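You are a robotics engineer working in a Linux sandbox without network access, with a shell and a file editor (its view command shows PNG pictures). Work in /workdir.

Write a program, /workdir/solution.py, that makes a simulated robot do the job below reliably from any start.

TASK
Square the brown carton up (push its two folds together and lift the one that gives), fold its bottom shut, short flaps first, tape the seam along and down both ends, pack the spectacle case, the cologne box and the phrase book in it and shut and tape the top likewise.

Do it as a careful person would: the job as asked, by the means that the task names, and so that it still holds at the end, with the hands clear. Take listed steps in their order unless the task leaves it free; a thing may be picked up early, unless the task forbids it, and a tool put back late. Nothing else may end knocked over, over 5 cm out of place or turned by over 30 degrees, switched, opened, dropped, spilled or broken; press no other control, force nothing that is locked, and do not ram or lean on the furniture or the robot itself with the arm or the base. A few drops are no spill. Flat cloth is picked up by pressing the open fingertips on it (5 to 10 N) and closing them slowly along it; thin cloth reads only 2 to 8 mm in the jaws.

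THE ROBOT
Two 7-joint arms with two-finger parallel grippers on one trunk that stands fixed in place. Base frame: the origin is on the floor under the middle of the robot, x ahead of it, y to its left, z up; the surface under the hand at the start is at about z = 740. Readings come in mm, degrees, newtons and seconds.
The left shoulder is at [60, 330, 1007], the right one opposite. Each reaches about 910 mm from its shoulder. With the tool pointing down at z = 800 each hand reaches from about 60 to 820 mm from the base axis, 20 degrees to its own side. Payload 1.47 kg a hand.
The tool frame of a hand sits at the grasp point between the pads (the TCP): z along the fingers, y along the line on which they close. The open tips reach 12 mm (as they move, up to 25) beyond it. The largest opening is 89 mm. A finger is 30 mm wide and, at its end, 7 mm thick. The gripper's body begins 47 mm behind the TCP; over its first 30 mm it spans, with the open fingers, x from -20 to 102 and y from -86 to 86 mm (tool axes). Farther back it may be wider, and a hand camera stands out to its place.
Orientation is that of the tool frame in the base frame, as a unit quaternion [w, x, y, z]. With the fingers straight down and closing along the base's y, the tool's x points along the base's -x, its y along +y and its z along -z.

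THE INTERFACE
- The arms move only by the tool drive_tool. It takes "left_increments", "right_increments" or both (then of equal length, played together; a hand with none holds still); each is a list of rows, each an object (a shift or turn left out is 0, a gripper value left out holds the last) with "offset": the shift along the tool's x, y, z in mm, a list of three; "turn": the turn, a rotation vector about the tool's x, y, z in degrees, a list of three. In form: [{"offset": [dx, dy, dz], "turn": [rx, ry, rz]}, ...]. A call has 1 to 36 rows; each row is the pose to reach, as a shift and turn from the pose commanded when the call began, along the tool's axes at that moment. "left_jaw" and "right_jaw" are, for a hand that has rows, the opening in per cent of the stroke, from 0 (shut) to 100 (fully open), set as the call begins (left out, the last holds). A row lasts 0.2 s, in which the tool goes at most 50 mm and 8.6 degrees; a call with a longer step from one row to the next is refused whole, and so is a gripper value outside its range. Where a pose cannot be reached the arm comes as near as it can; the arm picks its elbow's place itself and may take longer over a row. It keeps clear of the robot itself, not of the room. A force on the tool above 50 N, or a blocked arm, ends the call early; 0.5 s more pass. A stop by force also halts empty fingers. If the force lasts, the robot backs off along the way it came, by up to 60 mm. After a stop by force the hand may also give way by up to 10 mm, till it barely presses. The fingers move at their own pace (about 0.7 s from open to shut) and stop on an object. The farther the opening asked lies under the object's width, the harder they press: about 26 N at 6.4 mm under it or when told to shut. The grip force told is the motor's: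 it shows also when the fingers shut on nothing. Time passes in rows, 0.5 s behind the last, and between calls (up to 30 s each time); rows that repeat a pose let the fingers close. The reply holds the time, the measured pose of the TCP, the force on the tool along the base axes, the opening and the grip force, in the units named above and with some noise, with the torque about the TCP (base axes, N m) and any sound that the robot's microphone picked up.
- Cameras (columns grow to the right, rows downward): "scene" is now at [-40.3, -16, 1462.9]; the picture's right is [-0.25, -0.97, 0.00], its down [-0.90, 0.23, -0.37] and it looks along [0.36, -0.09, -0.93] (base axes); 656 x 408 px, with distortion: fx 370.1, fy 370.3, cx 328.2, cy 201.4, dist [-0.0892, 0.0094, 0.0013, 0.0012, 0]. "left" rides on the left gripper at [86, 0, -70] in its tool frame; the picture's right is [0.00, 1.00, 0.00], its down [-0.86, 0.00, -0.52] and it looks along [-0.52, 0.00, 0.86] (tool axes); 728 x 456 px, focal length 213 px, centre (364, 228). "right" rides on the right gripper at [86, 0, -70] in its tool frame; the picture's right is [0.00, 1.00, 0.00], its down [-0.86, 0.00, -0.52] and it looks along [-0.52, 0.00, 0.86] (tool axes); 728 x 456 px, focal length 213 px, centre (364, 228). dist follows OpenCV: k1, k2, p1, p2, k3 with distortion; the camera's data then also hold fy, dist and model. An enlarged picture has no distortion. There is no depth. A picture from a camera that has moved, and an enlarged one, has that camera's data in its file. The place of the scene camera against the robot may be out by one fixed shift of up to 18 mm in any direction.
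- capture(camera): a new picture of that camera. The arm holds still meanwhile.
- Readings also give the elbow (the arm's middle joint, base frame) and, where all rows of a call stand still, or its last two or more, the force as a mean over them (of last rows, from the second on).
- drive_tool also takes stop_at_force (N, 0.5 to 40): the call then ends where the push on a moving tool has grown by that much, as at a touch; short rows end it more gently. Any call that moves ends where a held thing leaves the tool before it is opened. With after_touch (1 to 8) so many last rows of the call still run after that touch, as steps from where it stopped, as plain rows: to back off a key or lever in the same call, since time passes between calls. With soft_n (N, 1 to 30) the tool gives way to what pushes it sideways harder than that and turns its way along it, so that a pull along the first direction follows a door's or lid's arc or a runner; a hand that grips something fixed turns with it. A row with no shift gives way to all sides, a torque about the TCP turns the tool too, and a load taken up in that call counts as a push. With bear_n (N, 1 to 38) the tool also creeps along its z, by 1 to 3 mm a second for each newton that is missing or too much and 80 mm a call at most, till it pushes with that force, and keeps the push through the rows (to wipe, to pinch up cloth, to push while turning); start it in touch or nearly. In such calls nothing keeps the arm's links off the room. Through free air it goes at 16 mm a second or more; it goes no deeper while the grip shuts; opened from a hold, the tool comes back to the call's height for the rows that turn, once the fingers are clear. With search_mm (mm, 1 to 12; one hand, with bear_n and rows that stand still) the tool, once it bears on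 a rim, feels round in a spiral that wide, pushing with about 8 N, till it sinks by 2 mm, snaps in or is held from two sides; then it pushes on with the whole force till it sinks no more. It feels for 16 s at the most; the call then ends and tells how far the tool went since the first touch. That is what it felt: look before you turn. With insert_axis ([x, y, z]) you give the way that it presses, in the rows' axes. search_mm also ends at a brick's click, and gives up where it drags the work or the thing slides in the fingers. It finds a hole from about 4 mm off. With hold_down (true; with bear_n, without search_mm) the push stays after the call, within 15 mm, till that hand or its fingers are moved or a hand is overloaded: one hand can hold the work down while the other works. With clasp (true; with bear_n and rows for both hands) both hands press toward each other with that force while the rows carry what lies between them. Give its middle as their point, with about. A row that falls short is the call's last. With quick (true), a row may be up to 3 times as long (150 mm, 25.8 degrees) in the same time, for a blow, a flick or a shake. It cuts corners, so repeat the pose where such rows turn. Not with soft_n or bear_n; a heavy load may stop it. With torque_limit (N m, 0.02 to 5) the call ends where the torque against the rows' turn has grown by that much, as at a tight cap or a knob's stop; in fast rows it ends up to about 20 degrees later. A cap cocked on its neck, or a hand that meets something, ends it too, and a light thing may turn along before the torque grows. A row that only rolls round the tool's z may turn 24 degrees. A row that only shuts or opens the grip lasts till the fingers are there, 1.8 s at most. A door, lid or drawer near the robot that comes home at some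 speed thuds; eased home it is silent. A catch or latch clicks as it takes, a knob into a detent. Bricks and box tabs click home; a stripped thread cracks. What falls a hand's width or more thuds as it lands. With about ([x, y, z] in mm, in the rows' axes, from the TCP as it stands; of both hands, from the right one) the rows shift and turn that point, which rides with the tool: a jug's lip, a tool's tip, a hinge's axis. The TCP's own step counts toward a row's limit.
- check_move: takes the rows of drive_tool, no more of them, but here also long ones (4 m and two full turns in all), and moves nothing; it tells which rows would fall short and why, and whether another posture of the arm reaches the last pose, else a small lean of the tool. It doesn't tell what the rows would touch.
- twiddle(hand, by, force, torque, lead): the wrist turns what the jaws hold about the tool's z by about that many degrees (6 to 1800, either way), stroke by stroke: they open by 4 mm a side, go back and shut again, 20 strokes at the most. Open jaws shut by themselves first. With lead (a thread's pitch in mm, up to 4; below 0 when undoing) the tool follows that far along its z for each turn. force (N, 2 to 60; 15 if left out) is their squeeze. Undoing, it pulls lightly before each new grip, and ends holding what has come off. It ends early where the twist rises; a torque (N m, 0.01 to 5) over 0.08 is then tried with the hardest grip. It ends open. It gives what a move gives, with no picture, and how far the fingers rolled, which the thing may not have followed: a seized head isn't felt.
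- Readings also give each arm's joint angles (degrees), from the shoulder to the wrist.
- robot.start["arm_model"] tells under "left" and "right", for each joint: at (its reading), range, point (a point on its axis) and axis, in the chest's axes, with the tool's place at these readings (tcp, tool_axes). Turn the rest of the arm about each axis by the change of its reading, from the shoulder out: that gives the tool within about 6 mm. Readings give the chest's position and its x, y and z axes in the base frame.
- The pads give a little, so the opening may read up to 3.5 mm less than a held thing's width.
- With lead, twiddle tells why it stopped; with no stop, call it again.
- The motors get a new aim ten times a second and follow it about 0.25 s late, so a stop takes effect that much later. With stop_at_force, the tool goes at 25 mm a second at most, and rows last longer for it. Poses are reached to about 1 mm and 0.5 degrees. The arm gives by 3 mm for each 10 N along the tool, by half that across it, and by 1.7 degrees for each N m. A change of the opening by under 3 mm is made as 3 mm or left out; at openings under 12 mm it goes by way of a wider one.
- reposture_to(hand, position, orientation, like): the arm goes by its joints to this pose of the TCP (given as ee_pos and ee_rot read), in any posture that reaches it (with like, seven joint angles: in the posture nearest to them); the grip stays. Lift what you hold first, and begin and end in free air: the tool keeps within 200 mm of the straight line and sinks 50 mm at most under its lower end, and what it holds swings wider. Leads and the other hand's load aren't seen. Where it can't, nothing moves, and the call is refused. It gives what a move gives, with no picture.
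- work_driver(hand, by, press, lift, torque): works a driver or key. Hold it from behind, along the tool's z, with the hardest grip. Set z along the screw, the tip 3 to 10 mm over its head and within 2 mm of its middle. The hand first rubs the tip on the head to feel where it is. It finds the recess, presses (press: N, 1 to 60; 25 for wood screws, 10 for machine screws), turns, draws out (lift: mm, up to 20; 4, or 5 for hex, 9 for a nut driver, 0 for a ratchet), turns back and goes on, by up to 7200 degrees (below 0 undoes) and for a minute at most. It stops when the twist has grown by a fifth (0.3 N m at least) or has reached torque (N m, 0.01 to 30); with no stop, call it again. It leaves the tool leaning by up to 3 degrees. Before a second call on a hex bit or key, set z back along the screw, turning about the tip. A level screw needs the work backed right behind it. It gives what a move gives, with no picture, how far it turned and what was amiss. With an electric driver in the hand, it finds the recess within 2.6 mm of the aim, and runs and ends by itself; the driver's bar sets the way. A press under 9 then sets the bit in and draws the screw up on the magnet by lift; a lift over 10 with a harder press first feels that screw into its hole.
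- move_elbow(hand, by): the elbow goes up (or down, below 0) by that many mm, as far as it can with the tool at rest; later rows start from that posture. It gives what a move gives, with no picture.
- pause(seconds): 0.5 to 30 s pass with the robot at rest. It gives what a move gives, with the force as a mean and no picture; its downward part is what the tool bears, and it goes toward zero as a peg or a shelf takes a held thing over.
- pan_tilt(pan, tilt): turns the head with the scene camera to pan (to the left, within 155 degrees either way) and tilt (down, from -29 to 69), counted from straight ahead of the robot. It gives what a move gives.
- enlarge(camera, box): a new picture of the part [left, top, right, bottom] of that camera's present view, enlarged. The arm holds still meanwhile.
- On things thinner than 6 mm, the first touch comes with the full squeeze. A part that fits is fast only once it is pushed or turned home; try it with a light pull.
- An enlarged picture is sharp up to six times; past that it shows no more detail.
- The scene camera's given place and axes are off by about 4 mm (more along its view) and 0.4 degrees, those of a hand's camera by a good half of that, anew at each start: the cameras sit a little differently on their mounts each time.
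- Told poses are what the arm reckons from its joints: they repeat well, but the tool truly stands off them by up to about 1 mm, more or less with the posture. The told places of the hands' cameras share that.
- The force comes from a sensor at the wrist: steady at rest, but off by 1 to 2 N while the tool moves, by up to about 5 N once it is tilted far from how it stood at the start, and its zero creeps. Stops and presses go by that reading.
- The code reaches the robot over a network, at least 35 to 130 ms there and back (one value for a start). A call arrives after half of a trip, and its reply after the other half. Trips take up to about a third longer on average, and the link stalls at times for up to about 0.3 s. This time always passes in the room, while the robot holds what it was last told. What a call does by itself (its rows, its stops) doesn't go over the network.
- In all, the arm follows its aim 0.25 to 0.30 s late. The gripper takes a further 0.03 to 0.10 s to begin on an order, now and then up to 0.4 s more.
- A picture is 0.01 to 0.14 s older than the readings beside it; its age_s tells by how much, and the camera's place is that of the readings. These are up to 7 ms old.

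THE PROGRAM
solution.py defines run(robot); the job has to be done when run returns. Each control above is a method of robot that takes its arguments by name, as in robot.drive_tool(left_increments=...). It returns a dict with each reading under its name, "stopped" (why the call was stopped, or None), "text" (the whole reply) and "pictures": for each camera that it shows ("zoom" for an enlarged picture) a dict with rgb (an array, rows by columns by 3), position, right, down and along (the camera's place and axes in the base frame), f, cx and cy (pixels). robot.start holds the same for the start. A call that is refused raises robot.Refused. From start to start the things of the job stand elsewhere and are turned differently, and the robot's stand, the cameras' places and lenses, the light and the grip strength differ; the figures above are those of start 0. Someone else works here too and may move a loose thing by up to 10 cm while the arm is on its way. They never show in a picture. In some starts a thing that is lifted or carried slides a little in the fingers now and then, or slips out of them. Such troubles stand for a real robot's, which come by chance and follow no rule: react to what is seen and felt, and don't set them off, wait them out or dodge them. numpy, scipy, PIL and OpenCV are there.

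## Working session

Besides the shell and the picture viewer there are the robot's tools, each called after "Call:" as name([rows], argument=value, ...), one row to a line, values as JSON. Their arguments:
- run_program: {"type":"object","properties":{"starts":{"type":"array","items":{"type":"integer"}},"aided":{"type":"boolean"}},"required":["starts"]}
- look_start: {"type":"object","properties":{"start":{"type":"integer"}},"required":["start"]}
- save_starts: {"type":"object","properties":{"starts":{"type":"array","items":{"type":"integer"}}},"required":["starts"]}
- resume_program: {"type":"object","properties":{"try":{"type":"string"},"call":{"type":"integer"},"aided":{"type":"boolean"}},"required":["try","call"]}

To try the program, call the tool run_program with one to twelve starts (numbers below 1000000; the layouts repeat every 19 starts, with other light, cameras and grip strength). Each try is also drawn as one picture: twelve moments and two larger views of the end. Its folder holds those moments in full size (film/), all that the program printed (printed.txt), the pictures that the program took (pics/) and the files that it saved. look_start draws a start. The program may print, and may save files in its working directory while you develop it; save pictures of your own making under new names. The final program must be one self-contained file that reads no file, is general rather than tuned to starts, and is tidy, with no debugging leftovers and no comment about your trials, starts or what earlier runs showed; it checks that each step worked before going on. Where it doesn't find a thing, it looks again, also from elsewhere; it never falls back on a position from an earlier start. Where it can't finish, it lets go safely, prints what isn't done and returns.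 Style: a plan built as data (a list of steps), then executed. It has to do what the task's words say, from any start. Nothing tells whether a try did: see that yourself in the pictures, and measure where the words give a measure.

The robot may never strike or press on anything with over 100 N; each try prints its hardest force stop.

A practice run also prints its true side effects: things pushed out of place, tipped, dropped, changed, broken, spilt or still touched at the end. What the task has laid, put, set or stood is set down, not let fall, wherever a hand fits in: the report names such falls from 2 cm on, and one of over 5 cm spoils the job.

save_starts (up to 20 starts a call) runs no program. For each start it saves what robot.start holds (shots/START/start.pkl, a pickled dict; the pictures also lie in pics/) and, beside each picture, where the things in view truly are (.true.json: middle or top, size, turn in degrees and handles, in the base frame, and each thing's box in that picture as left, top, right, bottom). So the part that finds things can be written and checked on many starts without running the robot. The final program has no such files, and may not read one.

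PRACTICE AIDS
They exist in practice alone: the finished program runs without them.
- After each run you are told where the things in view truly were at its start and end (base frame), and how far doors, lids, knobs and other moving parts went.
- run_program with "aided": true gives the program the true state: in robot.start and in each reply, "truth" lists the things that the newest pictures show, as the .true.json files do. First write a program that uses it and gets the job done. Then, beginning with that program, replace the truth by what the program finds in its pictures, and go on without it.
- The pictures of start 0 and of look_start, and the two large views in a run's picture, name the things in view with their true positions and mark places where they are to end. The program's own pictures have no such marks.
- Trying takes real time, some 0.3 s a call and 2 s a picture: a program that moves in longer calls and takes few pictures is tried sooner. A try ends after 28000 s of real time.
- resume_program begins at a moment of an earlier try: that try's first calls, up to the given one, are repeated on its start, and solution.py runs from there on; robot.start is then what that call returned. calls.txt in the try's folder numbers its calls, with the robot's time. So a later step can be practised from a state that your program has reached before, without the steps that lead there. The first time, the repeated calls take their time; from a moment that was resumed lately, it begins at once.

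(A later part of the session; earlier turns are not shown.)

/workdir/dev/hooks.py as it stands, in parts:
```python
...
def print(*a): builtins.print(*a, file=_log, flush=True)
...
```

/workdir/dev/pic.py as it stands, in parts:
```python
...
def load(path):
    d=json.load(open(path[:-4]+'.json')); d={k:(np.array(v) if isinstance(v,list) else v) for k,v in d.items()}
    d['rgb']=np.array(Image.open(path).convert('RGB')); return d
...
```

```bash
cd /workdir && dev/m 94 94 n=5 2>&1 | cut -c1-220 | head -120; tail -20 runs/094_start195/printed.txt | cut -c1-300
```

```text
##### 094_start193 step 15 rr|r|||r|rrrrrrr|r|rr|s rrr|r|||r|rrrrrrr|r|rr|s
 [0] see tape gun [s] at [ 620.3 -556.7] 14.7 bend -0 misfit 0.02 moved 368 err [25.7 -5.1] -0.3
 [0] see cologne box [s] at [532.4 69.9] -6.8 bend 6 misfit 0.02 moved 311 err [26.4 9.9] 1.2
 [0] see spectacle case [l] at [359.4 194.5] -34.8 bend 0 misfit 0.08 moved 22 err [-4.6 9.5] -0.8
 [11] inhand phrase book [-9.9 -2.8 9.7] -2.4 misfit 1.00 true centre [-20. -0.3 16.3]
##### 094_start194 step 15 rrr|r|||r|rrrrrrr|r|rr|s rr|r|||r|rrrrrrr|r|rr|s
 [0] see tape gun [s] at [510.6 680.6] 55.0 bend 0 misfit 0.18 moved 913
 [0] see tape gun [s] at [216.4 97.7] -178.7 bend 0 misfit 0.37 moved 402
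 [0] see tape gun [s] at [215.2 97.4] -177.7 bend 0 misfit 0.36 moved 770
 [0] see tape gun [s] at [214.6 96.2] -176.0 bend -0 misfit 0.37 moved 769
 [10] pack fault 7.567
##### 094_start195 step 10 rrr|r|||r|rrrrrrr|r|rrr|s
 [0] see spectacle case [l] at [459.4 160.3] 1.8 bend 9 misfit 0.09 moved 14 err [3.4 3.3] -5.2
 [10] inhand cologne box [-101.1 5.7 7.4] 24.8 misfit 0.12 true centre [-14.1 -0.7 16.4]
 [10] at pack:1644 take:1499 call 359
 [10] Could not pack the cologne box: the cologne box is not well in the fingers.
 [10] inhand cologne box [-3. -2.3 7.2] -0.1 misfit 0.22 true centre [-15.4 0.6 16.3]
 ... 17 more
##### 094_start196 step 15 rr|r|||r|rrrrrrr|r|rr|s rr|r|||r|rrrrrrr|r|rrr|s

##### 094_start197 step 15 rr|r|||r|rrrrrrr|r|rr|s rr|r|||r|rrrrrrr|r|rr|s
 [4] inhand tape gun [0.3 0.4 8.8] -7.5 misfit 0.03 true centre [ 33.5 -16.5 49.9]
 [4] inhand tape gun [-0.3 0.4 8.8] -7.0 misfit 0.03 true centre [ 32.8 -16.5 49.9]
 [9] inhand spectacle case [76.5 49. 11.2] -1.6 misfit 0.02 true centre [97.9 48.2 27.1]
 [9] at pack:1644 take:1499 call 329
 [9] Could not pack the spectacle case: the spectacle case is not well in the fingers.
 ... 2 more
##### 094_start198 step 15 rrr|r|||r|rrrrrrr|r|rr|s rrr|r|||r|rrrrrrr|r|rr|s
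 [1] at square_up:1287 feel_way:1197 feel_way:410 require:36 call 59
 [1] Could not square the carton up: something is in the way.
 [1] see cologne box [s] at [415.5 51.5] -31.2 bend 1 misfit 0.02 moved 57 err [ 5.5 -0.5] -0.2
 [1] close call 0.02 vs 0.32 see flat [lr] at [ 4
 [1] see tube [lr] at [ 385.6 -177.6] -9.1 bend -33 misfit 0.32 moved 26 err [-23.4 11.9] -9.1
 ... 1 more
##### 094_start199 step 15 rr|r|||r|rrrrrrr|r|rrr|s rr|r|||r|rrrrrrr|r|rrr|s

##### 094_start200 step 15 rr|r|||r|rrrrrrr|r|rrr|s rr|r|||r|rrrrrrr|r|rr|s
 [10] inhand cologne box [-2. -1. 5.9] 0.1 misfit 0.21 true centre [-13.2 0.6 16.4]
 [10] 360 >> heard: thud
 [10] at pack:1645 move:406 play:364 check_load:394 call 360
 [10] Could not pack the cologne box: the cologne box slipped out of the fingers.
##### 094_start201 step 15 rr|r|||r|rrrrrrr|r|rr|s rr|r|||r|rrrrrrr|r|rr|s
 [0] see cologne box [s] at [640.9 80. ] -63.6 bend 0 misfit 0.02 moved 364 err [28.9 2. ] 2.4
 [9] inhand spectacle case [-8.9 2. 10.2] -2.8 misfit 0.04 true centre [14.9 0.1 25.9]
 [10] inhand cologne box [-3.3 1.1 8.6] -2.6 misfit 0.19 true centre [-14.7 -0.1 16. ]
 [11] pack fault 27.85
 [11] at pack:1643 choose_grip:1449 draw_clear:1473 press:430 call 404
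 ... 3 more
##### 094_start208 step 15 rrr|r|||r|rrrrrrr|r|rr|s rr|r|||r|rrrrrrr|r|rr|s
 [0] see spectacle case [l] at [342.6 141.8] 11.1 bend 0 misfit 0.08 moved 6 err [2.6 3.8] 3.1
 [4] inhand tape gun [ 0.7 -2.4 3.1] -5.6 misfit 0.04 true centre [ 35.4 -17.1 47.5]
 [4] inhand tape gun [ 0.7 -2.3 2.4] -5.7 misfit 0.03 true centre [ 35.2 -17.9 47.7]
 [11] pack fault 13746
 [13] inhand tape gun [ 1.6 -2.4 3.6] -5.6 misfit 0.04 true centre [ 36.3 -17.7 47.6]
 ... 1 more
##### 094_start210 step 15 ||rrr|r|||r|rrrrrrr|r|rr|s rrr|r|||r|rrrrrrr|r|rrr|s
 [0] see spectacle case [l] at [362.9 254.7] -29.0 bend 0 misfit 1.00 moved 27 err [-7.1 19.7] -27.0
 [4] 174 >> heard: thud
 [4] at lay_strip:1559 enter:1124 begin:507 withdraw:445 move:406 play:364 check_load:394 call 
 [4] Could not tape the bottom: the tape gun slipped out of the fingers.
 [4] see tape gun [s] at [ 141. -740.9] -152.3 bend 0 misfit 0.12 moved 547 err [-159.4 -108.6] -9.3
 ... 17 more
##### 094_start229 step 15 rr|r|||r|rrrrrrr|r|rr|s rr|r|||r|rrrrrrr|r|rrr|s
 [0] see flat [s] at [ 417.1 -107.8] 0.0 bend 3 misfit 0.02 moved 127 err [27.1 2.2] 0.0
 [0] see spectacle case [s] at [396. 246.3] -0.4 bend 5 misfit 0.05 moved 479 err [26. 11.3] 1.6
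 [0] see cologne box [s] at [622.5 152.9] -8.4 bend -0 misfit 0.02 moved 420 err [38.5 10.9] 1.6
 [0] see phrase book [s] at [611.3 265. ] -21.1 bend -0 misfit 0.02 moved 521 err [32.3 13. ] 1.9
 [0] see spectacle case [l] at [369.8 252.1] -30.2 bend -0 misfit 1.00 moved 27 err [-0.2 17.1] -28.2
 ... 5 more
```

```bash
cd /workdir && grep -n "def in_hand" -A62 src/4_eyes.py; grep -n "def take" -A32 src/6_job.py; cat /tmp/v1.py; grep -n "cologne" runs/094_start195/looks.jsonl | cut -c1-260 | tail -22
```

```text
402:    def take(self, name, hand, grip, onward=()):
403-        """Grips a thing and lifts it a little."""
404-        hands = self.hands
405-        way = self.reach_for(name, hand, grip, onward)
406-        hands.feel_way({hand: way[1:]})
407-        hands.grip(hand, name, grip)
408-        seen = hands.load.first_seen = self.eyes.load_in_hand() or grip.tool.inverse()
409-        if abs((seen @ grip.tool).p[0]) > 14 or abs(hands.opening(hand) - grip.width) > 4.5:
410-            hands.let_go(grip.wide)
411-            raise Trouble(f'the {name} is not well in the fingers')
412-        self.places.setdefault(name, self.things[name])
413-        hands.move({hand: way[1]}, 15)
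414-
415-    def lower_load(self, pose):
416-        """Lowers the load toward a pose of the tool till it is felt to stand; tells whether it got there."""
417-        hands, hand = self.hands, self.hands.load.hand
418-        self.eyes.watch_load()
419-        pose = pose @ hands.slid(hand)
420-        hands.move({hand: pose.at_height(hands.aim[hand].p[2])})
421-        if not hands.move({hand: pose.moved(14 * Z)}, 15, stop_at_force=6):
422-            hands.shift({hand: -30 * Z}, 1.5, stop_at_force=4)
423-        note('seated at', hands.pose(hand).p[2] - pose.p[2])
424-        return hands.pose(hand).p[2] < pose.p[2] + 12
425-
426-    def let_down(self, pose):
427-        """Lowers a load that hangs from the fingers on an arc about its far end, and the tool to a pose."""
428-        hands, load = self.hands, self.hands.load
429-        place, length = self.places[load.name], -(load.grip.tool @ load.slid).p[0]
430-        arc = [hands.arms[load.hand].in_reach(pose.moved(place.R @ vec(1 - c, 0, s) * max(length, 0)))
431-               for c, s in map(cos_sin, sweep(75, 0, 8))]
432-        hands.move({load.hand: [arc[0].at_height(hands.aim[load.hand].p[2]), arc[0].moved(60 * Z)]}, 25)
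433-        hands.move({load.hand: arc}, 15, stop_at_force=15)
434-        self.things[load.name] = place @ STILL.moved((length + load.grip.tool.p[0]) * X)
exec(open('/workdir/dev/looks.py').read())
run=sys.argv[1]; shape=sys.argv[2]
L=[json.loads(l) for l in open(f'/workdir/runs/{run}/looks.jsonl')]
L=[l for l in L if l['shape']==shape and l['shots'][0][0]!='scene']
ims=[]
for l in [L[i] for i in map(int,sys.argv[3:])]:
    cam,k=l['shots'][0]; p,hid,_,S=shot(run,cam[0]+str(k)); v=View(p,hid); s=find(shape,[v],on_table(*l['guess']),140); print(l['n'],cam,k,s.pose.p,s.misfit)
    ims+=[p['rgb'].copy(),draw(v,p['rgb'],shape,s)]
tile(ims,2,600)
4:{"shots": [["scene", 1]], "n": 11, "load": null, "reply": {"left_ee_pos": [230.1, 539.8, 1130.3], "left_ee_rot": [-0.001, 1.0, 0.0, 0.002], "left_width": 88.8, "left_joint angles": [-32.2, -39.6, -11.3, 123.2, -7.2, 95.6, -41.6], "right_ee_pos": [230.1, -540
7:{"shots": [["left", 1]], "n": 16, "load": null, "reply": {"left_ee_pos": [470.0, 0.1, 1130.3], "left_ee_rot": [-0.002, 0.965, 0.001, 0.261], "left_width": 88.8, "left_joint angles": [41.6, -7.3, 5.1, 107.2, -24.2, 60.9, 55.1], "right_ee_pos": [230.1, -540.3,
12:{"shots": [["scene", 2]], "n": 22, "load": null, "reply": {"left_ee_pos": [230.0, 539.5, 1129.6], "left_ee_rot": [-0.001, 1.0, -0.001, 0.0], "left_width": 88.8, "left_joint angles": [-15.9, -42.5, -20.3, 122.8, -13.7, 97.5, -33.1], "right_ee_pos": [230.0, -
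39:{"shots": [["right", 23]], "n": 353, "load": null, "reply": {"left_ee_pos": [230.8, 540.0, 1129.7], "left_ee_rot": [0.0, 1.0, 0.0, -0.001], "left_width": 61.6, "left_joint angles": [-42.3, -38.4, -5.2, 123.2, -3.3, 95.1, -46.6], "right_ee_pos": [436.0, 8.2,
42:{"shots": [["scene", 15]], "n": 366, "load": null, "reply": {"left_ee_pos": [230.8, 540.1, 1129.7], "left_ee_rot": [0.0, 1.0, 0.0, -0.001], "left_width": 61.6, "left_joint angles": [-42.2, -38.3, -5.2, 123.2, -3.3, 95.1, -46.6], "right_ee_pos": [230.4, -540
44:{"shots": [["left", 24]], "n": 374, "load": null, "reply": {"left_ee_pos": [420.2, 63.3, 883.4], "left_ee_rot": [-0.001, 0.816, -0.578, 0.0], "left_width": 74.4, "left_joint angles": [31.3, 2.2, 5.3, 129.1, -0.4, 48.7, -33.7], "right_ee_pos": [230.0, -540.7
47:{"shots": [["scene", 17]], "n": 388, "load": null, "reply": {"left_ee_pos": [230.3, 540.0, 1129.3], "left_ee_rot": [-0.001, 1.0, 0.001, 0.0], "left_width": 48.4, "left_joint angles": [-42.5, -38.5, -5.0, 123.4, -3.2, 95.0, -46.6], "right_ee_pos": [230.2, -5
49:{"shots": [["right", 27]], "n": 396, "load": null, "reply": {"left_ee_pos": [230.3, 540.0, 1129.3], "left_ee_rot": [-0.001, 1.0, 0.001, 0.0], "left_width": 48.4, "left_joint angles": [-42.5, -38.5, -5.0, 123.4, -3.2, 95.0, -46.6], "right_ee_pos": [435.1, -4
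52:{"shots": [["scene", 19]], "n": 409, "load": null, "reply": {"left_ee_pos": [230.5, 539.9, 1129.3], "left_ee_rot": [-0.001, 1.0, 0.001, 0.0], "left_width": 48.4, "left_joint angles": [-42.5, -38.5, -5.0, 123.4, -3.2, 95.0, -46.6], "right_ee_pos": [230.2, -5
54:{"shots": [["right", 30]], "n": 417, "load": null, "reply": {"left_ee_pos": [230.4, 540.0, 1129.3], "left_ee_rot": [-0.001, 1.0, 0.001, 0.0], "left_width": 48.4, "left_joint angles": [-42.5, -38.5, -5.1, 123.4, -3.3, 95.0, -46.6], "right_ee_pos": [439.5, -4
57:{"shots": [["scene", 21]], "n": 430, "load": null, "reply": {"left_ee_pos": [230.4, 540.0, 1129.3], "left_ee_rot": [-0.001, 1.0, 0.001, 0.0], "left_width": 48.4, "left_joint angles": [-42.4, -38.5, -5.1, 123.4, -3.3, 95.0, -46.6], "right_ee_pos": [229.9, -5
59:{"shots": [["right", 33]], "n": 438, "load": null, "reply": {"left_ee_pos": [230.5, 540.0, 1129.3], "left_ee_rot": [-0.001, 1.0, 0.001, 0.0], "left_width": 48.4, "left_joint angles": [-42.4, -38.5, -5.1, 123.4, -3.3, 95.0, -46.6], "right_ee_pos": [440.1, -3
62:{"shots": [["scene", 23]], "n": 451, "load": null, "reply": {"left_ee_pos": [230.4, 540.0, 1129.3], "left_ee_rot": [-0.001, 1.0, 0.001, 0.0], "left_width": 48.4, "left_joint angles": [-42.4, -38.5, -5.1, 123.4, -3.3, 95.0, -46.5], "right_ee_pos": [229.6, -5
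64:{"shots": [["right", 36]], "n": 459, "load": null, "reply": {"left_ee_pos": [230.4, 540.0, 1129.3], "left_ee_rot": [-0.001, 1.0, 0.001, 0.0], "left_width": 48.4, "left_joint angles": [-42.4, -38.5, -5.1, 123.4, -3.3, 95.0, -46.5], "right_ee_pos": [442.9, -4
```

```bash
cd /workdir && cat src/4_eyes.py; ls runs/094_start195/pics | grep -v json | tail -32 | tr '\n' ' '
```

```text
# ------------------------------------------------------------------ seeing

# Colours as log(R / G) and log(G / B), counted from the table's; glossy things look paler under a sheen.
COLOURS = {'grey': [(0, 0)], 'card': [(0.24, 0.38)], 'tape': [(0.5, 0.85)], 'red': [(0.8, 0.02), (0.45, -0.04)],
           'blue': [(-0.33, -0.42), (-0.15, -0.21)], 'green': [(-0.38, 0.3), (-0.22, 0.16)]}
HEAD_POSES = [(-22, 56), (-22, 68), (0, 54), (-45, 54)]
ROUGH_FIT, GOOD_FIT, SURE_FIT = 0.3, 0.24, 0.09


class View:
    """A picture, free of distortion, with each pixel's distance from the known colours."""

    def __init__(self, picture, hidden, offset=0):
        rgb, f = np.asarray(picture['rgb'], np.uint8), picture['f']
        self.camera = Pose(vec(*picture['position']) + offset,
                           np.column_stack([picture['right'], picture['down'], picture['along']]))
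        self.f, self.centre = f, vec(picture['cx'], picture['cy'])
        if picture.get('dist') is not None:
            self.f = 0.92 * f
            given, ideal = (np.array([[fx, 0, self.centre[0]], [0, fy, self.centre[1]], Z])
                            for fx, fy in ((f, picture.get('fy', f)), (self.f, self.f)))
            rgb = cv2.undistort(rgb, given, np.array(picture['dist'], float), None, ideal)
        rgb = cv2.GaussianBlur(rgb.astype(np.float32), (0, 0), 0.7)
        self.light = rgb.max(2)
        self.trust = np.clip((self.light - 16) / 16, 0, 1)
        self.hide(hidden)
        tint = -np.diff(np.log(rgb + 4), axis=2)
        bright = tint[self.light * self.trust > 50]
        if len(bright) > 500:
            plain = np.linalg.norm(bright - np.percentile(bright, 25, 0), axis=1) < 0.15
            tint -= np.median(bright[plain] if plain.any() else bright, 0)
        self.distance = {name: np.min([cv2.magnitude(tint[..., 0] - a, tint[..., 1] - b) for a, b in shades], 0)
                         for name, shades in COLOURS.items()}

    def depth(self, points):
        return (points - self.camera.p) @ self.camera.R[:, 2]

    def project(self, points):
        local = (points - self.camera.p) @ self.camera.R
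        return self.centre + self.f * local[..., :2] / np.maximum(local[..., 2:], 10)

    def on_level(self, pixels, z):
        rays = np.column_stack([(pixels - self.centre) / self.f, np.ones(len(pixels))]) @ self.camera.R.T
        return self.camera.p + rays * (z - self.camera.p[2]) / np.minimum(rays[:, 2:], -1e-3)

    def sample(self, image, points):
        """Values of an image at a grid of points in the base frame; nothing where they are out of view."""
        return cv2.remap(image, self.project(points).astype(np.float32), None, cv2.INTER_LINEAR)

    def mask(self, bodies):
        mask = np.zeros(self.light.shape, np.uint8)
        for body in bodies:
            cv2.fillConvexPoly(mask, cv2.convexHull(np.int32(16 * self.project(body))), 1, shift=4)
        return mask

    def silhouette(self, shape, pose, bend):
        """The mask of a shape's parts, less what its cover hides."""
        bodies = [pose.place(part) for part in shape.parts(bend)]
        mask = self.mask(bodies)
        if shape.cover is not None:
            a, b, c = (cover := pose.place(shape.cover))[:3]
            if np.prod((np.array([self.camera.p, bodies[0].mean(0)]) - a) @ np.cross(b - a, c - a)) < 0:
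                mask[self.mask([cover]) > 0] = 0
        return mask

    def hide(self, bodies):
        self.trust[self.mask([body for body in bodies if self.depth(body).min() > 15]) > 0] = 0

    def shows_whole(self, name, pose):
        """Whether no coloured part of a thing in this pose would be hidden."""
        return all(self.sample(self.trust, pose.place(part)[None]).mean() > 0.6 for part in SHAPES[name].parts(0))

    def evidence(self, colour):
        """1 where a pixel has the colour, -1 where it has another, 0 where it says nothing."""
        own, other = (np.min([distance for name, distance in self.distance.items() if (name in colour) == meant], 0)
                      for meant in (True, False))
        evidence = np.clip((other - own) / 0.2, -1, 1) * self.trust
        if colour in ('card', GUN_COLOURS):
            # Tape and packed things lie within the carton's outline, and under a sheen the roll looks like card.
            evidence[(evidence < 0) & (other < self.distance['grey'])] = 0
        return evidence


class Sighting(NamedTuple):
    pose: Pose
    bend: float
    misfit: float    # the share of the shape and its surroundings that looks otherwise


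class Overlay:
    """Lays a shape over the patches of its colour. A state is four numbers, the last one a small deviation."""

    def __init__(self, name, views, pose_of):
        self.shape, self.views, self.pose_of = SHAPES[name], views, pose_of
        self.sharp = [view.evidence(self.shape.colour) for view in views]
        self.soft = [cv2.GaussianBlur(evidence, (0, 0), 2) for evidence in self.sharp]

    def masks(self, state):
        return [view.silhouette(self.shape, self.pose_of(*state), np.clip(state[3], -25, 25)) for view in self.views]

    def cost(self, state):
        return 0.02 * state[3] ** 2 - sum(cv2.mean(evidence, mask)[0] * cv2.countNonZero(mask)
                                          for evidence, mask in zip(self.soft, self.masks(state)))

    def settle(self, state, *sizes):
        for size in sizes:
            simplex = np.vstack([state, state + size * np.diag([1, 1, 0.6, 1])])
            state = minimize(self.cost, state, method='Nelder-Mead',
                             options={'initial_simplex': simplex, 'xatol': size / 25, 'fatol': np.inf, 'maxfev': 250}).x
        return state

    def misfit(self, state):
        agrees = differs = area = 0
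        for evidence, mask in zip(self.sharp, self.masks(state)):
            core, near, far = (operation(mask, np.ones((size, size), np.uint8)) > 0
                               for operation, size in ((cv2.erode, 3), (cv2.dilate, 5), (cv2.dilate, 15)))
            agrees += np.maximum(evidence[core], 0).sum()
            differs += np.maximum(-evidence[core], 0).sum() + np.maximum(evidence[far & ~near], 0).sum()
            area += core.sum()
        return 1.0 if agrees < max(100, 0.2 * area) else (differs + 0.02 * area) / (agrees + differs)

    def sighting(self, state):
        return Sighting(self.pose_of(*state), state[3], self.misfit(state))


def find(name, views, guess, reach):
    """The best match for a thing that stands as the guess does, within reach of it."""
    shape = SHAPES[name]
    # The points of the shape that may be the centre of a patch; of the gun, its roll and its handle may show apart.
    centres = np.array([part.mean(0) for part in shape.parts(0)])
    anchors = np.linspace(*centres[:2], 3) if name in LIES else centres.mean(0, keepdims=True)
    middle = anchors[0]
    expected = guess.place(middle)

    def pose_of(x, y, yaw, _):
        return Pose(vec(x, y, guess.p[2]), turn(Z, yaw)) @ STILL.moved(-middle * (X + Y))

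    def seeds(places):
        return [min((vec(*(place + turn(Z, yaw) @ (middle - anchor))[:2], yaw, 0)
                     for yaw in guess.yaw + np.array(shape.yaws)), key=overlay.cost)
                for place, anchor in product(places, anchors)]

    overlay = Overlay(name, views, pose_of)
    starts = sorted(seeds(expected + block((0, -60, 60), (0, -60, 60), [0])), key=overlay.cost)[:3]
    for view, evidence in zip(views, overlay.soft):
        _, _, stats, patches = cv2.connectedComponentsWithStats(np.uint8(evidence > 0.3))
        largest = [i for i in 1 + np.argsort(-stats[1:, cv2.CC_STAT_AREA])[:6] if stats[i, cv2.CC_STAT_AREA] > 60]
        starts += seeds(p for p in view.on_level(patches[largest], expected[2]) if np.linalg.norm(p - expected) < reach)
    states = [state for state in (overlay.settle(start, 16) for start in starts)
              if np.linalg.norm(state[:2] - expected[:2]) < reach]
    if not states:
        return Sighting(guess, 0.0, 1.0)
    patch = min(states, key=overlay.misfit)[:2]
    state = min((state for state in states if np.linalg.norm(state[:2] - patch) < 40), key=overlay.cost)
    if name not in LIES:
        state[2] = guess.yaw + (state[2] - guess.yaw + 90) % 180 - 90
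    return overlay.sighting(overlay.settle(state, 6, 2))


def search(name, view, guess, reach):
    """How doubtful the best match in a wide view is, and its pose; what is partly hidden may be something else."""
    pose, _, misfit = find(name, [view], guess, reach)
    return misfit + 0.12 * (not view.shows_whole(name, pose)), pose


def find_in_hand(name, view, tool, grip):
    """The best match for a thing that was gripped so, and may have slid between the pads."""
    overlay = Overlay(name, [view], lambda x, z, angle, y: tool @ Pose(vec(x, y, z), turn(Y, angle)) @ grip.inverse())
    states = [overlay.settle(vec(0, 0, angle, 0), 8, 4, 1.5) for angle in (-20, 0, 20)]
    return overlay.sighting(min(states, key=overlay.cost))


def find_room(view, flat, things):
    """The table's front and left edges, and the foot of whatever stands behind the things."""
    bodies = [part for name, pose in {**things, 'flat': flat}.items() for part in outline(name, pose)]
    rightmost, leftmost = np.percentile(np.vstack(bodies)[:, 1], (0, 100))
    bare = np.uint8(view.trust > 0) & ~cv2.dilate(view.mask(bodies), np.ones((9, 9), np.uint8))

    def grid(xs, ys):
        return np.stack(np.broadcast_arrays(xs[:, None], ys, TABLE), 2)

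    def edge(places, points):
        """Going outward, the first steep fall in brightness."""
        light = np.ma.array(view.sample(view.light, points), mask=view.sample(bare, points) == 0)
        fall = np.ma.median(light[:-2] - light[2:], 1).filled(0)
        return places[1 + np.argmax(fall >= 0.6 * fall.max())]

    xs = np.arange(flat.p[0], 120, -3)
    front = edge(xs, grid(xs, np.arange(rightmost, leftmost, 10)))
    ys = leftmost - 30 + np.arange(0, 300, 3)
    left = edge(ys, grid(front + np.arange(20, 330, 10), ys).swapaxes(0, 1))
    beyond = grid(np.arange(flat.p[0] + 190, 1000, 3), np.arange(-650, left - 30, 3))
    printed = cv2.erode(view.sample(bare & (view.evidence('card') > 0.5), beyond), np.ones((3, 3), np.uint8))
    if not printed.any():
        return Room(front, left, flat.p[0] + 120, left)
    return Room(front, left, beyond[printed > 0][:, 0].min() - 70, beyond[printed > 0][:, 1].max() + 28)


def shows_tape(view, carton, points):
    """Whether each of these points of the carton has more of the tape's tint than the card on both sides of it."""
    across = carton.place(points[:, None] + np.outer([-12, -6, 6, 12, -52, -42, 42, 52], X))
    tint = view.sample(view.distance['card'] - view.distance['tape'], across)
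    return np.all(np.median(tint[:, :4], 1) - np.median(tint[:, 4:], 1) > 0.25)


def area_inside(view, carton, colour):
    """Square millimetres of a colour that show through the mouth of the open carton."""
    mouth = carton.place(block((-HALF_WIDTH, HALF_WIDTH), (-HALF_LENGTH, HALF_LENGTH), [TOP_UP + SHORT_HINGE]))
    if view.depth(mouth).min() < 15:
        return 0.0
    pixel = view.depth(carton.p + TOP_UP * Z) / view.f
    return np.sum(view.evidence(colour)[view.mask([mouth]) > 0] > 0.5) * pixel ** 2


class Eyes:
    def __init__(self, hands):
        self.hands = hands
        self.offsets = dict.fromkeys(['scene', *SIDE], np.zeros(3))    # of the cameras from their told places

    def view(self, camera, hidden=()):
        picture = self.hands.call('capture', camera=camera)['pictures'][camera]
        return View(picture, [*self.hands.outlines(), *hidden], self.offsets[camera])

    def look(self, cameras):
        """Views in which the arms and their load say nothing."""
        load = self.hands.load
        held = outline(load.name, self.hands.pose(load.hand) @ (load.grip.tool @ load.slid).inverse()) if load else []
        return [self.view(camera, held) for camera in cameras]

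    def load_in_hand(self):
        """The load's pose in the tool's frame, or None."""
        load = self.hands.load
        if not load.grip.firm:
            return None
        tool = self.hands.pose(load.hand)
        sighting = find_in_hand(load.name, self.view(load.hand), tool, load.grip.tool)
        return tool.inverse() @ sighting.pose if sighting.misfit < ROUGH_FIT else None

    def watch_load(self):
        """Notes how far the load has slid, and gives that as a distance and an angle."""
        load, seen = self.hands.load, self.load_in_hand()
        if seen:
            load.slid = load.first_seen @ seen.inverse()
        return STILL.gap(load.slid)
399_right.png 408_scene.png 409_scene.png 410_left.png 411_right.png 416_left.png 421_left.png 430_scene.png 431_scene.png 432_left.png 433_right.png 438_right.png 443_right.png 452_scene.png 453_scene.png 454_left.png 455_right.png 460_right.png 465_right.png 474_scene.png 475_scene.png 476_left.png 477_right.png 482_right.png 487_right.png 496_scene.png 497_scene.png 498_left.png 499_right.png 504_right.png 509_right.png 511_scene.png 
```

```bash
cd /workdir && cat dev/looks.py | head -70; grep -n "inhand" -B12 -A10 dev/hooks.py | head -70; ls runs/094_start195/pics | grep -v json | tail -48 | head -18 | tr '\n' ' '; python3 -c "
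from PIL import Image
ims=[Image.open(f'/workdir/runs/094_start195/pics/{n}.png') for n in ('399_right','421_left','443_right','438_right')]
W=Image.new('RGB',(728*2,456*2))
for i,im in enumerate(ims): W.paste(im,((i%2)*728,(i//2)*456))
W.save('/tmp/s.png')"
```

```text
exec(open('/workdir/dev/offline.py').read())
def shot(run,tag):
    """view (arms hidden), picture, look record and last state for e.g. ('060_start81','r13')"""
    d='/workdir/runs/'+run; cam={'s':'scene','l':'left','r':'right'}[tag[0]]; k=int(tag[1:])
    L=[json.loads(l) for l in open(d+'/looks.jsonl')]; l=next(l for l in L if [cam,k] in l['shots'])
    p=load(sorted(glob.glob(f'{d}/pics/*_{cam}.png'))[k])
    S=[json.load(open(f)) for f in glob.glob(d+'/state*.json')]; S=[s for s in S if s['n']<=l['n']]
    return p,fake_hands(l['reply']).outlines(),l,max(S,key=lambda s:s['n'])
GUNSHOTS=[('060_start81',t) for t in 's8 r13 r15 r18 r19'.split()]+[('060_start83',t) for t in 's22 s25 r45'.split()]+[('060_start84','r14')]+[('060_start85',t) for t in 's22 r35 s23 r37'.split()]+[('060_start86',t) for t in 's23 r41 s25'.split()]
44-    if name == 'flat': return (g('brown carton') - pose.place(70 * Y))[:2], dy
45-    for a, b in (('left wall', 'right wall'), ('brown carton', 'back wall')):
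46-        if a in t and b in t: return ((g(a) + g(b)) / 2 - pose.p)[:2], dy
47-def find(name, views, guess, reach):
48-    s = _find(name, views, guess, reach); e = _true(name, s.pose); cams = ''.join(v.cam[0] for v in views)
49-    print(f'   see {name} [{cams}] at', s.pose.p[:2], f'{s.pose.yaw:.1f} bend {s.bend:.0f} misfit {s.misfit:.2f} moved {guess.gap(s.pose)[0]:.0f}', *(['err', -e[0], f'{-e[1]:.1f}'] if e else []))
50-    _looks.write(json.dumps({'shots': [[v.cam, v.shot] for v in views], 'n': Hands.n, 'load': views[0].load, 'reply': views[0].reply, 'shape': name, 'guess': [*guess.p[:2], guess.yaw], 'reach': reach, 'true': e and [*(s.pose.p[:2] + e[0]), s.pose.yaw + e[1]]}) + '\n'); _looks.flush()
51-    return s
52-_fih = find_in_hand
53-def find_in_hand(name, view, tool, grip):
54-    s = _fih(name, view, tool, grip); o = tool.inverse() @ s.pose @ grip
55-    t = [t for n, t in _T.items() if n.endswith(name)]
56:    print(f'   inhand {name}', o.p, f'{turn_between(np.eye(3), o.R)[1]:.1f} misfit {s.misfit:.2f}', *(['true centre', tool.inverse().place(np.array(t[0]['centre']))] if t else []))
57-    return s
58-_st = shows_tape
59-def shows_tape(view, carton, points):
60-    across = carton.place(points[:, None] + np.outer([-12, -6, 6, 12, -52, -42, 42, 52], X)); tint = view.sample(view.distance['card'] - view.distance['tape'], across)
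61-    print('   tape', view.cam, (100 * (np.median(tint[:, :4], 1) - np.median(tint[:, 4:], 1))).astype(int)); return _st(view, carton, points)
62:def _inhand(job):
63-    load = job.hands.load
64-    if load:
65-        t = [t for t in job.hands.call('capture', camera=load.hand).get('truth') or [] if t['name'].endswith(load.name)]
66-        if t:
67-            o = job.hands.pose(load.hand).inverse().place(np.array(t[0]['centre'])); first = _held.setdefault(id(load), (o, load))[0]
68-            if np.linalg.norm(o - first) > 4: print('   SLID', load.name, o - first); _held[id(load)] = (o, load)
69-_held = {}; _heard = []; note = print
70-def peek(job, tag=''):
71-    if PEEK == 0 and tag != '':
72-        if tag == 'cut': print('   heard', ''.join(_heard)); _heard.clear()
73-        elif job.hands.load: _heard.append('|')
74-        return
75:    _inhand(job)
76-    r = job.hands.call('capture', camera='scene')
77-    if r.get('truth'): print('   peek', tag, _state(r['truth']), *(['FL', job.hands.force('left'), 'FR', job.hands.force('right'), ''.join(_heard)] if tag != '' else []))
78-def _save(job, i):
79-    f = lambda p: [*p.p[:2], p.yaw]
80-    json.dump({'n': Hands.n, 'shape': job.shape, 'things': {n: f(p) for n, p in job.things.items()}, 'places': {n: f(p) for n, p in job.places.items() if n == GUN}, 'room': list(map(float, job.room)), 'carton': f(job.carton), 'head': job.eyes.offsets['scene'].tolist()}, open(f'state{i}.json', 'w'))
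81-def _traced(f):
82-    def g():
83-        try: return f()
84-        except (Trouble, ValueError): print('   at', [f'{f.name}:{f.lineno}' for f in traceback.extract_tb(__import__('sys').exc_info()[2])][1:], 'call', Hands.n); raise
85-    return g
329_right.png 330_scene.png 337_left.png 338_right.png 352_left.png 353_right.png 354_scene.png 364_left.png 369_left.png 372_left.png 374_left.png 381_scene.png 382_left.png 383_right.png 384_scene.png 394_right.png 399_right.png 408_scene.png 
```

View /tmp/s.png

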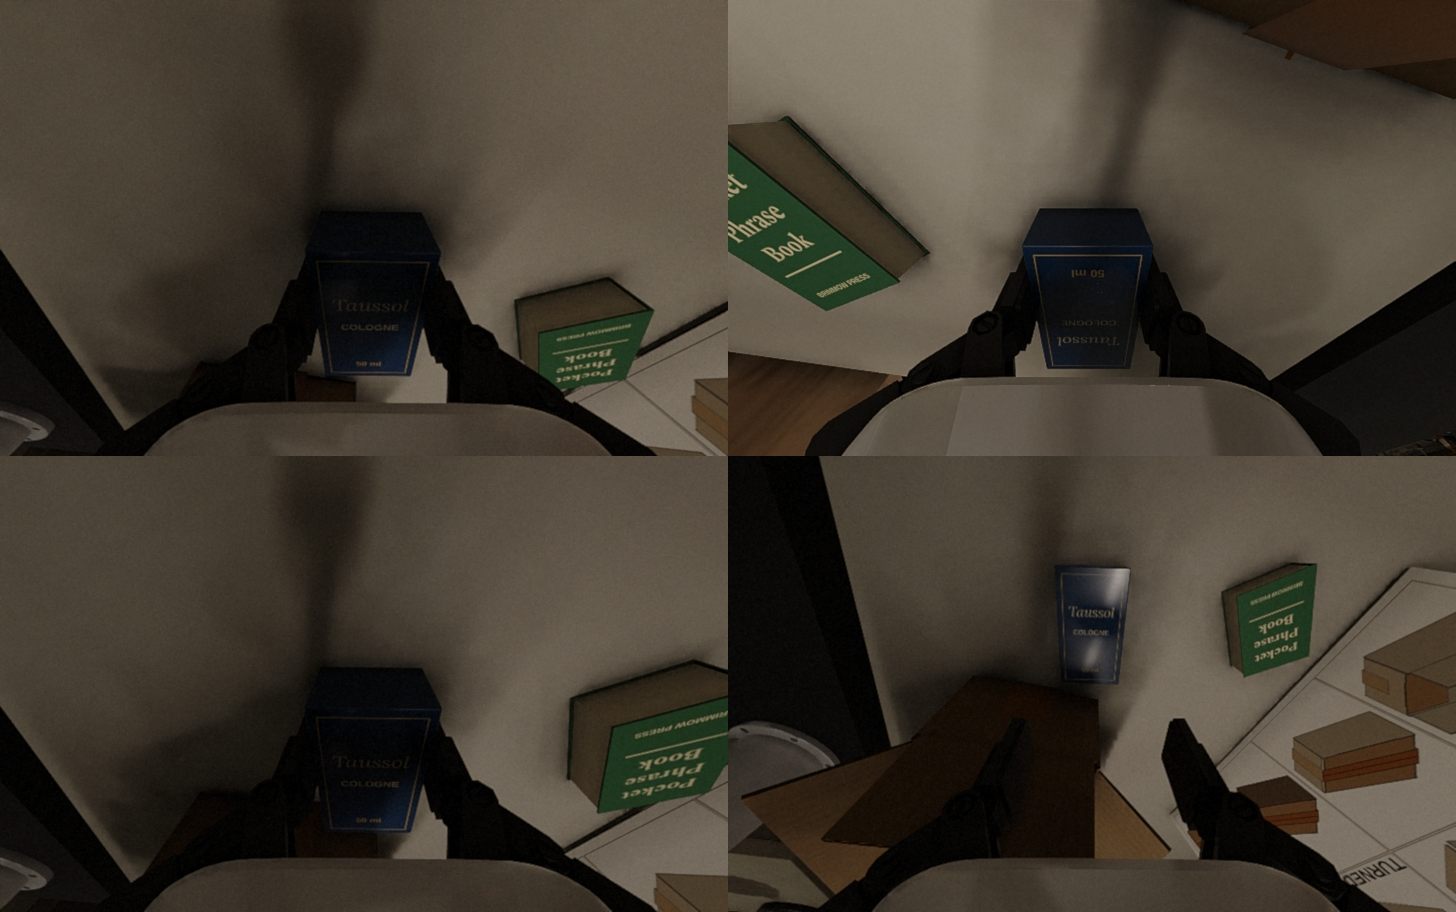

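```bash
cd /workdir && cat dev/offline.py | head -60; python3 - <<'E'
import numpy as np, cv2
from PIL import Image
for n in ('399_right','421_left','443_right'):
    a=np.array(Image.open(f'/workdir/runs/094_start195/pics/{n}.png').convert('RGB')).astype(float); b=cv2.GaussianBlur(a,(0,0),2)
    print(n,'table',b[150,250].round(),'front',b[228,370].round(),'top',b[280,340].round(),b[350,345].round(),'finger',b[340,270].round(), 'noise',a[100:160,200:260].std((0,1)).round(1), (a-b)[220:236,345:400].std((0,1)).round(1))
E
grep -h "inhand" runs/0[6-9]*/log.txt | grep -v "tape gun" | awk '{print $2}' | sort | uniq -c; grep -h "inhand cologne" runs/0[6-9]*/log.txt | sed 's/.*misfit \([0-9.]*\).*/\1/' | sort | uniq -c | tr '\n' ' '
```

```text
import glob,pickle,sys,json,time
exec(''.join(open(p).read() for p in sorted(glob.glob('/workdir/src/*.py'))))
sys.path.insert(0,'/workdir/dev')
from pic import load
from PIL import Image
np.set_printoptions(precision=1,suppress=True,linewidth=170)
START=pickle.load(open('/workdir/shots/0/start.pkl','rb'))
class FakeRobot: start=START
def fake_hands(reply=None):
    h=Hands(FakeRobot); h.reply={**START,**(reply or {})}; h.aim={k:h.pose(k) for k in SIDE}; return h
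def set_joints(h,hand,q):
    p,R,_,_=h.arms[hand].forward(np.array(q,float)[None]); x,y,z,w=Rotation.from_matrix(R[0]).as_quat()
    h.reply={**h.reply,hand+'_joint angles':list(q),hand+'_ee_pos':p[0],hand+'_ee_rot':[w,x,y,z]}; h.aim[hand]=h.pose(hand)
HOME={'left':vec(-42,-38,-5,123,-3,94,-46),'right':vec(6,-50,-30,121,-23,103,-19)}
def draw(view,rgb,name,s,colours=None):
    ev=view.evidence(colours or SHAPES[name].colour); im=np.stack([np.clip(-ev,0,1)*120+ev.clip(0,1)*255,ev.clip(0,1)*255,np.clip(-ev,0,1)*160],2)*.5+np.clip(view.light*1.3,0,255)[...,None]*.5
    im=im.astype(np.uint8).copy()
    if s is not None:
        m=view.mask([s.pose.place(p) for p in SHAPES[name].parts(s.bend)]); cv2.drawContours(im,cv2.findContours(m,cv2.RETR_LIST,cv2.CHAIN_APPROX_NONE)[0],-1,(0,255,255),1)
    return im
def tile(ims,cols,w,out='/tmp/s.png'):
    ims=[cv2.resize(i,(w,int(w*456/728)),interpolation=cv2.INTER_AREA) for i in ims]
    while len(ims)%cols: ims.append(ims[0]*0)
    Image.fromarray(np.vstack([np.hstack(ims[i:i+cols]) for i in range(0,len(ims),cols)])).save(out)
def hand_boxes(w):
    t=tip_reach(w); h=w/2; k=float(np.interp(w,[0,55,64,88.7],[52,75,78.5,86]))
    B=[]
    for s in(-1,1):
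        B+=[(-15,15,*sorted((s*h,s*(h+7))),t-9,t),(-15,15,*sorted((s*h,s*(h+13))),t-43,t-9),(-20,20,*sorted((s*h*.7,s*(h+13+k)/2)),t-60,t-43),(-20,20,*sorted((s*20,s*k)),t-85,t-58)]
    return np.array(B+[(-38,38,-52,52,-110,-47),(-42,42,-42,42,-280,-110),(70,106,-15,15,-97,-65),(38,80,-10,10,-125,-95),(-57,-32,-17,17,-120,-80)],float)
def hand_points(w):
    return np.vstack([np.stack(np.meshgrid(*[np.linspace(b[2*i],b[2*i+1],max(2,int((b[2*i+1]-b[2*i])/14)+1)) for i in range(3)]),-1).reshape(-1,3) for b in hand_boxes(w)])
def box_dist(P,B):
    c=(B[:,0::2]+B[:,1::2])/2; h=(B[:,1::2]-B[:,0::2])/2; d=np.abs(P[:,None]-c)-h
    return (np.linalg.norm(np.maximum(d,0),axis=2)+np.minimum(d.max(2),0)).min(1)
def hand_gap(a,wa,b,wb): return box_dist((b.inverse()@a).place(hand_points(wa)),hand_boxes(wb)).min()
399_right table [55. 47. 38.] front [7. 8. 9.] top [ 9.  9. 11.] [10. 13. 19.] finger [5. 4. 3.] noise [4.3 4.  3.5] [1.5 1.6 1.6]
421_left table [132. 122. 107.] front [13. 16. 19.] top [11. 14. 19.] [16. 21. 28.] finger [13. 10.  8.] noise [2.3 2.4 2.4] [1.2 1.2 1.2]
443_right table [60. 51. 41.] front [6. 6. 8.] top [4. 5. 6.] [ 6.  7. 10.] finger [3. 3. 2.] noise [2.9 2.9 2.6] [1.6 1.7 1.6]
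    211 cologne
    217 phrase
    205 spectacle
      9 0.06       7 0.07      21 0.08      19 0.09      31 0.10      27 0.11      22 0.12      14 0.13      17 0.14       6 0.15       9 0.16       6 0.17       3 0.18       5 0.19       1 0.20       1 0.21       3 0.22       1 0.24       1 0.26       1 0.28       7 1.00 
```

```bash
cd /workdir && ls runs/094_start195/pics | grep 399; cat runs/094_start195/pics/399_right.json | head -c 900; echo; grep -n "class Grip" -A14 src/*.py | cut -c1-150; grep -n "def item_grips\|def grips" -A24 src/5_poses.py; grep -n "def outlines" -A22 src/2_arms.py; grep -n "watch_load\|load_in_hand\|\.slid" src/*.py | cut -c1-170
```

```text
399_right.json
399_right.png
{"position": [391.1, 129.5, 845.4], "right": [0.948, 0.3183, -0.002], "down": [0.2737, -0.8117, 0.516], "along": [0.1626, -0.4897, -0.8567], "f": 212.8, "cx": 364.0, "cy": 228.0, "age_s": 0.023}
src/2_arms.py:128:class Grip(NamedTuple):
src/2_arms.py-129-    tool: Pose       # in the thing's frame
src/2_arms.py-130-    hover: Pose      # from where the hand's camera looks for the thing
src/2_arms.py-131-    width: float     # of the thing between the pads
src/2_arms.py-132-    wide: float      # the opening on the way down
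src/2_arms.py-133-    tight: float     # the opening that is asked for to hold it
src/2_arms.py-134-    firm: bool = True    # whether the thing keeps its pose between the pads
src/2_arms.py-135-
src/2_arms.py-136-
src/2_arms.py-137-@dataclass
src/2_arms.py-138-class Load:
src/2_arms.py-139-    hand: str
src/2_arms.py-140-    name: str
src/2_arms.py-141-    grip: Grip
src/2_arms.py-142-    opening: float
94:def grips_for(item):
95-    """The grips on an item, and the tool's pose when the item is on its seat in the carton."""
96-    _, width, height = item.size
97-    camera = -math.copysign(1, item.hand_at)
98-    tool = fingertips(vec(camera * (item.hand_at - item.seat[0]), 0, height - item.depth), DOWN, width)
99-    grips = [Grip(turned(Z, yaw) @ tool, turned(Z, yaw) @ tool.moved(vec(-45, 0, 110)), width, width + 18, width - 7)
100-             for yaw in (0, 180)]
101-    return grips, Pose(vec(0, *item.seat), turn(Z, 90 * camera)) @ tool
102-
103-
104-def touches(name, thing):
105-    """Ways of setting the shut fingers on top of a thing that lies so, as grips."""
106-    tools = [fingertips(top_of(name), turn(Z, heading - thing.yaw) @ turn(Y, -lean) @ DOWN, 0, -FINGER_HALF_WIDTH)
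107-             for heading in range(-90, 91, 45) for lean in (0, 35)]
108-    return [Grip(tool, tool @ STILL.moved(-110 * Z), 0, 0, 0) for tool in tools]
109-
110-
111-GRIP_IN_GUN = Pose(vec(-197, 33.8, 31.5), axes(X - Z, X + Z))
112-TAPING_GRIP = Grip(GRIP_IN_GUN, GRIP_IN_GUN.moved(130 * Z), 22, 62, 0)
113-GRIP_AT_ROLLER = GRIP_IN_GUN.moved(-28.5 * Z)
114-# The roller's place along the carton when it touches an end wall, and how far down that wall it goes.
115-AT_WALL, TAIL = HALF_LENGTH + HALF_BOARD + ROLLER, 44.0
116-
117-
118-def tail_grips(name):
364:    def outlines(self):
365-        """Convex bodies that enclose both arms."""
366-        bodies, cube = [], block(*[(-52, 52)] * 3)
367-        for hand, arm in self.arms.items():
368-            bodies += [self.pose(hand).place(part) for part in hand_parts(self.opening(hand))]
369-            bodies += [point + cube for point in arm.skeleton(self.joints(hand)[None])[0, :TCP - 1]]
370-        return bodies
src/2_arms.py:228:        return self.load.slid if self.holds(hand) else STILL
src/4_eyes.py:229:        held = outline(load.name, self.hands.pose(load.hand) @ (load.grip.tool @ load.slid).inverse()) if load else []
src/4_eyes.py:232:    def load_in_hand(self):
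src/4_eyes.py:241:    def watch_load(self):
src/4_eyes.py:243:        load, seen = self.hands.load, self.load_in_hand()
src/4_eyes.py:245:            load.slid = load.first_seen @ seen.inverse()
src/4_eyes.py:246:        return STILL.gap(load.slid)
src/6_job.py:102:        return {hand: [(carton or self.carton) @ pose @ self.hands.slid(hand) for pose in as_way(way)]
src/6_job.py:408:        seen = hands.load.first_seen = self.eyes.load_in_hand() or grip.tool.inverse()
src/6_job.py:418:        self.eyes.watch_load()
src/6_job.py:419:        pose = pose @ hands.slid(hand)
src/6_job.py:429:        place, length = self.places[load.name], -(load.grip.tool @ load.slid).p[0]
src/6_job.py:443:        if load.grip.firm and np.all(np.less(self.eyes.watch_load(), (30, 18))):
src/6_job.py:479:            require(np.all(np.less(self.eyes.watch_load(), (20, 15))), 'the tape gun has slid too far')
src/6_job.py:690:        Step('square the carton up', [job.slide_flat, job.square_up], partial(job.has_become, 'tube')),
```

```bash
cd /workdir && sed -n 1,44p dev/hooks.py | cut -c1-260; grep -n "COLOGNE\|cologne\|phrase\|spectacle" src/*.py | cut -c1-200; grep -n "def pack" -A32 src/6_job.py
```

```text
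# ======================= dev hooks
import os, builtins, json, time, traceback, pickle
_log = open('log.txt', 'w'); np.set_printoptions(precision=1, suppress=True, linewidth=170)
def print(*a): builtins.print(*a, file=_log, flush=True)
_call = Hands.call; _truth = open('truth.jsonl', 'w'); Hands.n = 0; Arm.last = 0; VERBOSE = False; PEEK = 1
def _state(t):
    t = {x['name'].replace('brown carton ', ''): x for x in t}; g = lambda n: str(int(t[n]['now'])) if n in t else '?'; W = ('left', 'right', 'front', 'back')
    c = t.get('brown carton')
    return f"wall {g('left wall')} {g('right wall')} B " + ' '.join(g(w + ' bottom flap') for w in W) + ' T ' + ' '.join(g(w + ' top flap') for w in W) + (f" {[int(v) for v in c['centre']]} {c['yaw']:.0f} {c['tilt']}" if c else '')
def _logged(self, name, **k):
    try: r = _call(self, name, **k)
    except Trouble as t: print(f'   {Hands.n} REFUSED', str(t)[:200]); raise
    Hands.n += 1; Hands.moved |= name != 'capture'
    for sounds in re.findall(r'heard:(.*)', r['text']): _heard.extend(w[0] for w in re.findall(r'[a-z]+', sounds) if w in ('rip', 'snap'))
    if name == 'capture': _caps[k['camera']] += 1; _T.update({t['name'].replace('brown carton ', ''): t for t in r.get('truth') or []})
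    for l in r['text'].split('\n'):
        key = l.split(':')[0]
        if not (key.startswith(('left_', 'right_', 'chest', 'head p', 'time', 'taken', 'stops so far', 'hardest press')) or 'joints allow' in key or 'cy of its own' in l or 'as was asked' in l or l in ('heard: rip', 'heard: snap') or 'tool changed' in l or l =
    if r.get('truth') and name in ('capture', 'enlarge'): _truth.write(json.dumps({'n': Hands.n, 'time': r.get('time'), 'truth': r['truth']}) + '\n'); _truth.flush()
    if name == 'reposture_to': print(f"   {Hands.n} {k['hand'][0]} q", np.array(r[k['hand'] + '_joint angles']).astype(int), *(['like', np.array(k['like']).astype(int)] if np.abs(np.array(r[k['hand'] + '_joint angles']) - k['like']).max() > 10 else []), f'faul
    if VERBOSE and name == 'drive_tool':
        for h in SIDE:
            if h + '_increments' in k: print(f'   {Hands.n} {h[0]}', self.pose(h).p, 'F', self.force(h), 'w', self.opening(h), *([self.joints(h).astype(int)] if VERBOSE > 1 else []))
    return r
Hands.call = _logged
_plan = Hands.rank_postures
def _plan2(self, *a):
    r = _plan(self, *a); Arm.last = r[1].min(); return r
Hands.rank_postures = _plan2
_view = Eyes.view; _find = find; _T = {}; _looks = open('looks.jsonl', 'w'); _caps = dict.fromkeys(('left', 'right', 'scene'), 0)
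def _view2(self, cam, hidden=()):
    if Hands.moved: _T.clear()
    Hands.moved = False; v = _view(self, cam, hidden); v.cam = cam; v.n = Hands.n; v.shot = _caps[cam]; v.reply = {k: v for k, v in self.hands.reply.items() if k.endswith(('angles', 'width', 'ee_pos', 'ee_rot'))}; v.load = self.hands.load and self.hands.load.n
Eyes.view = _view2; Hands.moved = True
def _true(name, pose):
    t = _T; g = lambda n: np.array(t[n]['centre'])
    if name in ITEMS or name == 'tape gun':
        n = 'red tape gun' if name == 'tape gun' else name
        if n not in t: return None
        return (g(n) - pose.place(vec(-141.5, 50.2, 0) if name == 'tape gun' else 0 * Y))[:2], (t[n]['yaw'] - pose.yaw + 45) % 90 - 45
    if 'brown carton' not in t: return None
    dy = t['brown carton']['yaw'] + 90 - pose.yaw
    if name == 'flat': return (g('brown carton') - pose.place(70 * Y))[:2], dy
src/3_shapes.py:24:    'spectacle case': Item('red', (150, 54, 34), 30, 13, (0, FLOOR), 22),
src/3_shapes.py:25:    'cologne box': Item('blue', (100, 56, 36), 34, 24, (46, FLOOR + 34), 30),
src/3_shapes.py:26:    'phrase book': Item('green', (84, 58, 26), 2, 19, (-53, FLOOR + 34), -34),
543:    def pack(self, name):
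544-        hands = self.hands
545-        grips, seated = grips_for(ITEMS[name])
546-        above = seated.at_height(235)
547-
548-        def onward(hand, grip):
549-            # The thing rises on its way to the carton, and not beside the table's edge.
550-            at = self.things[name] @ grip.tool
551-            inward = (self.carton.p - at.p) * (X + Y)
552-            risen = at.moved(inward - unit(inward) * min(260, np.linalg.norm(inward))).at_height(TABLE + 235)
553-            return [*by_the_far_side(hands.arms[hand].in_reach(risen), self.carton @ above), self.carton @ seated]
554-
555-        hand, grip = self.choose_grip(name, grips, onward)
556-        self.take(name, hand, grip, onward(hand, grip))
557-        hands.move({hand: onward(hand, grip)[:-1]}, 22)
558-        self.aim_at_carton({hand: above})
559-        require(self.lower_load(self.carton @ seated), f'the {name} does not go in')
560-        hands.let_go(grip.width + 7)
561-        hands.shift({hand: (above.p[2] - seated.p[2]) * Z}, 15)
562-
563-    # -- when something has gone wrong
564-
565-    def lay_out(self, name):
566-        """Lifts the tape gun by its tail till it hangs, and lays it out in its place, right side up."""
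567-        hands, place = self.hands, self.places[GUN]
568-
569-        def onward(hand, grip):
570-            upright = turn(Z, 0 if name == GUN else 180) @ grip.tool.R
571-            down = [place @ laying_out(slope, upright) for slope in sweep(78, 0, 6)]
572-            tail, in_reach = self.things[name] @ grip.tool, hands.arms[hand].in_reach
573-            height = TABLE + (340 if tail.p[1] < self.carton.p[1] - 220 else 520)
574-            over = Pose(down[0].p, place.R @ upright)
575-            across = by_the_far_side(in_reach(tail.at_height(height)), in_reach(over.at_height(height)))
```

```bash
cd /workdir && head -3 runs/094_start195/calls.txt | cut -c1-200; grep -c capture runs/094_start195/calls.txt; grep capture runs/094_start195/calls.txt | head -2 | cut -c1-200; ls runs/094_start195/pics/*.png | wc -l; wc -l runs/094_start195/truth.jsonl; tail -1 runs/094_start195/truth.jsonl | python3 -c "
import json,sys
for t in json.load(sys.stdin)['truth']:
    if t['name'] in ('cologne box','red tape gun'): print(t)"; nproc; df -h /workdir | tail -1
```

```text
1 2.2 s drive_tool
2 5.1 s reposture_to
3 5.2 s check_move
91
11 13.9 s capture
16 19.8 s capture
94
91 runs/094_start195/truth.jsonl
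{'name': 'cologne box', 'centre': [432.0, -13.0, 758.0], 'size': [56.0, 100.0, 36.0], 'yaw': 16.0, 'tilt': 0, 'foot_top_z': [740.0, 776.0]}
2
/dev/vda        252G  8.3G   73G  11% /
```

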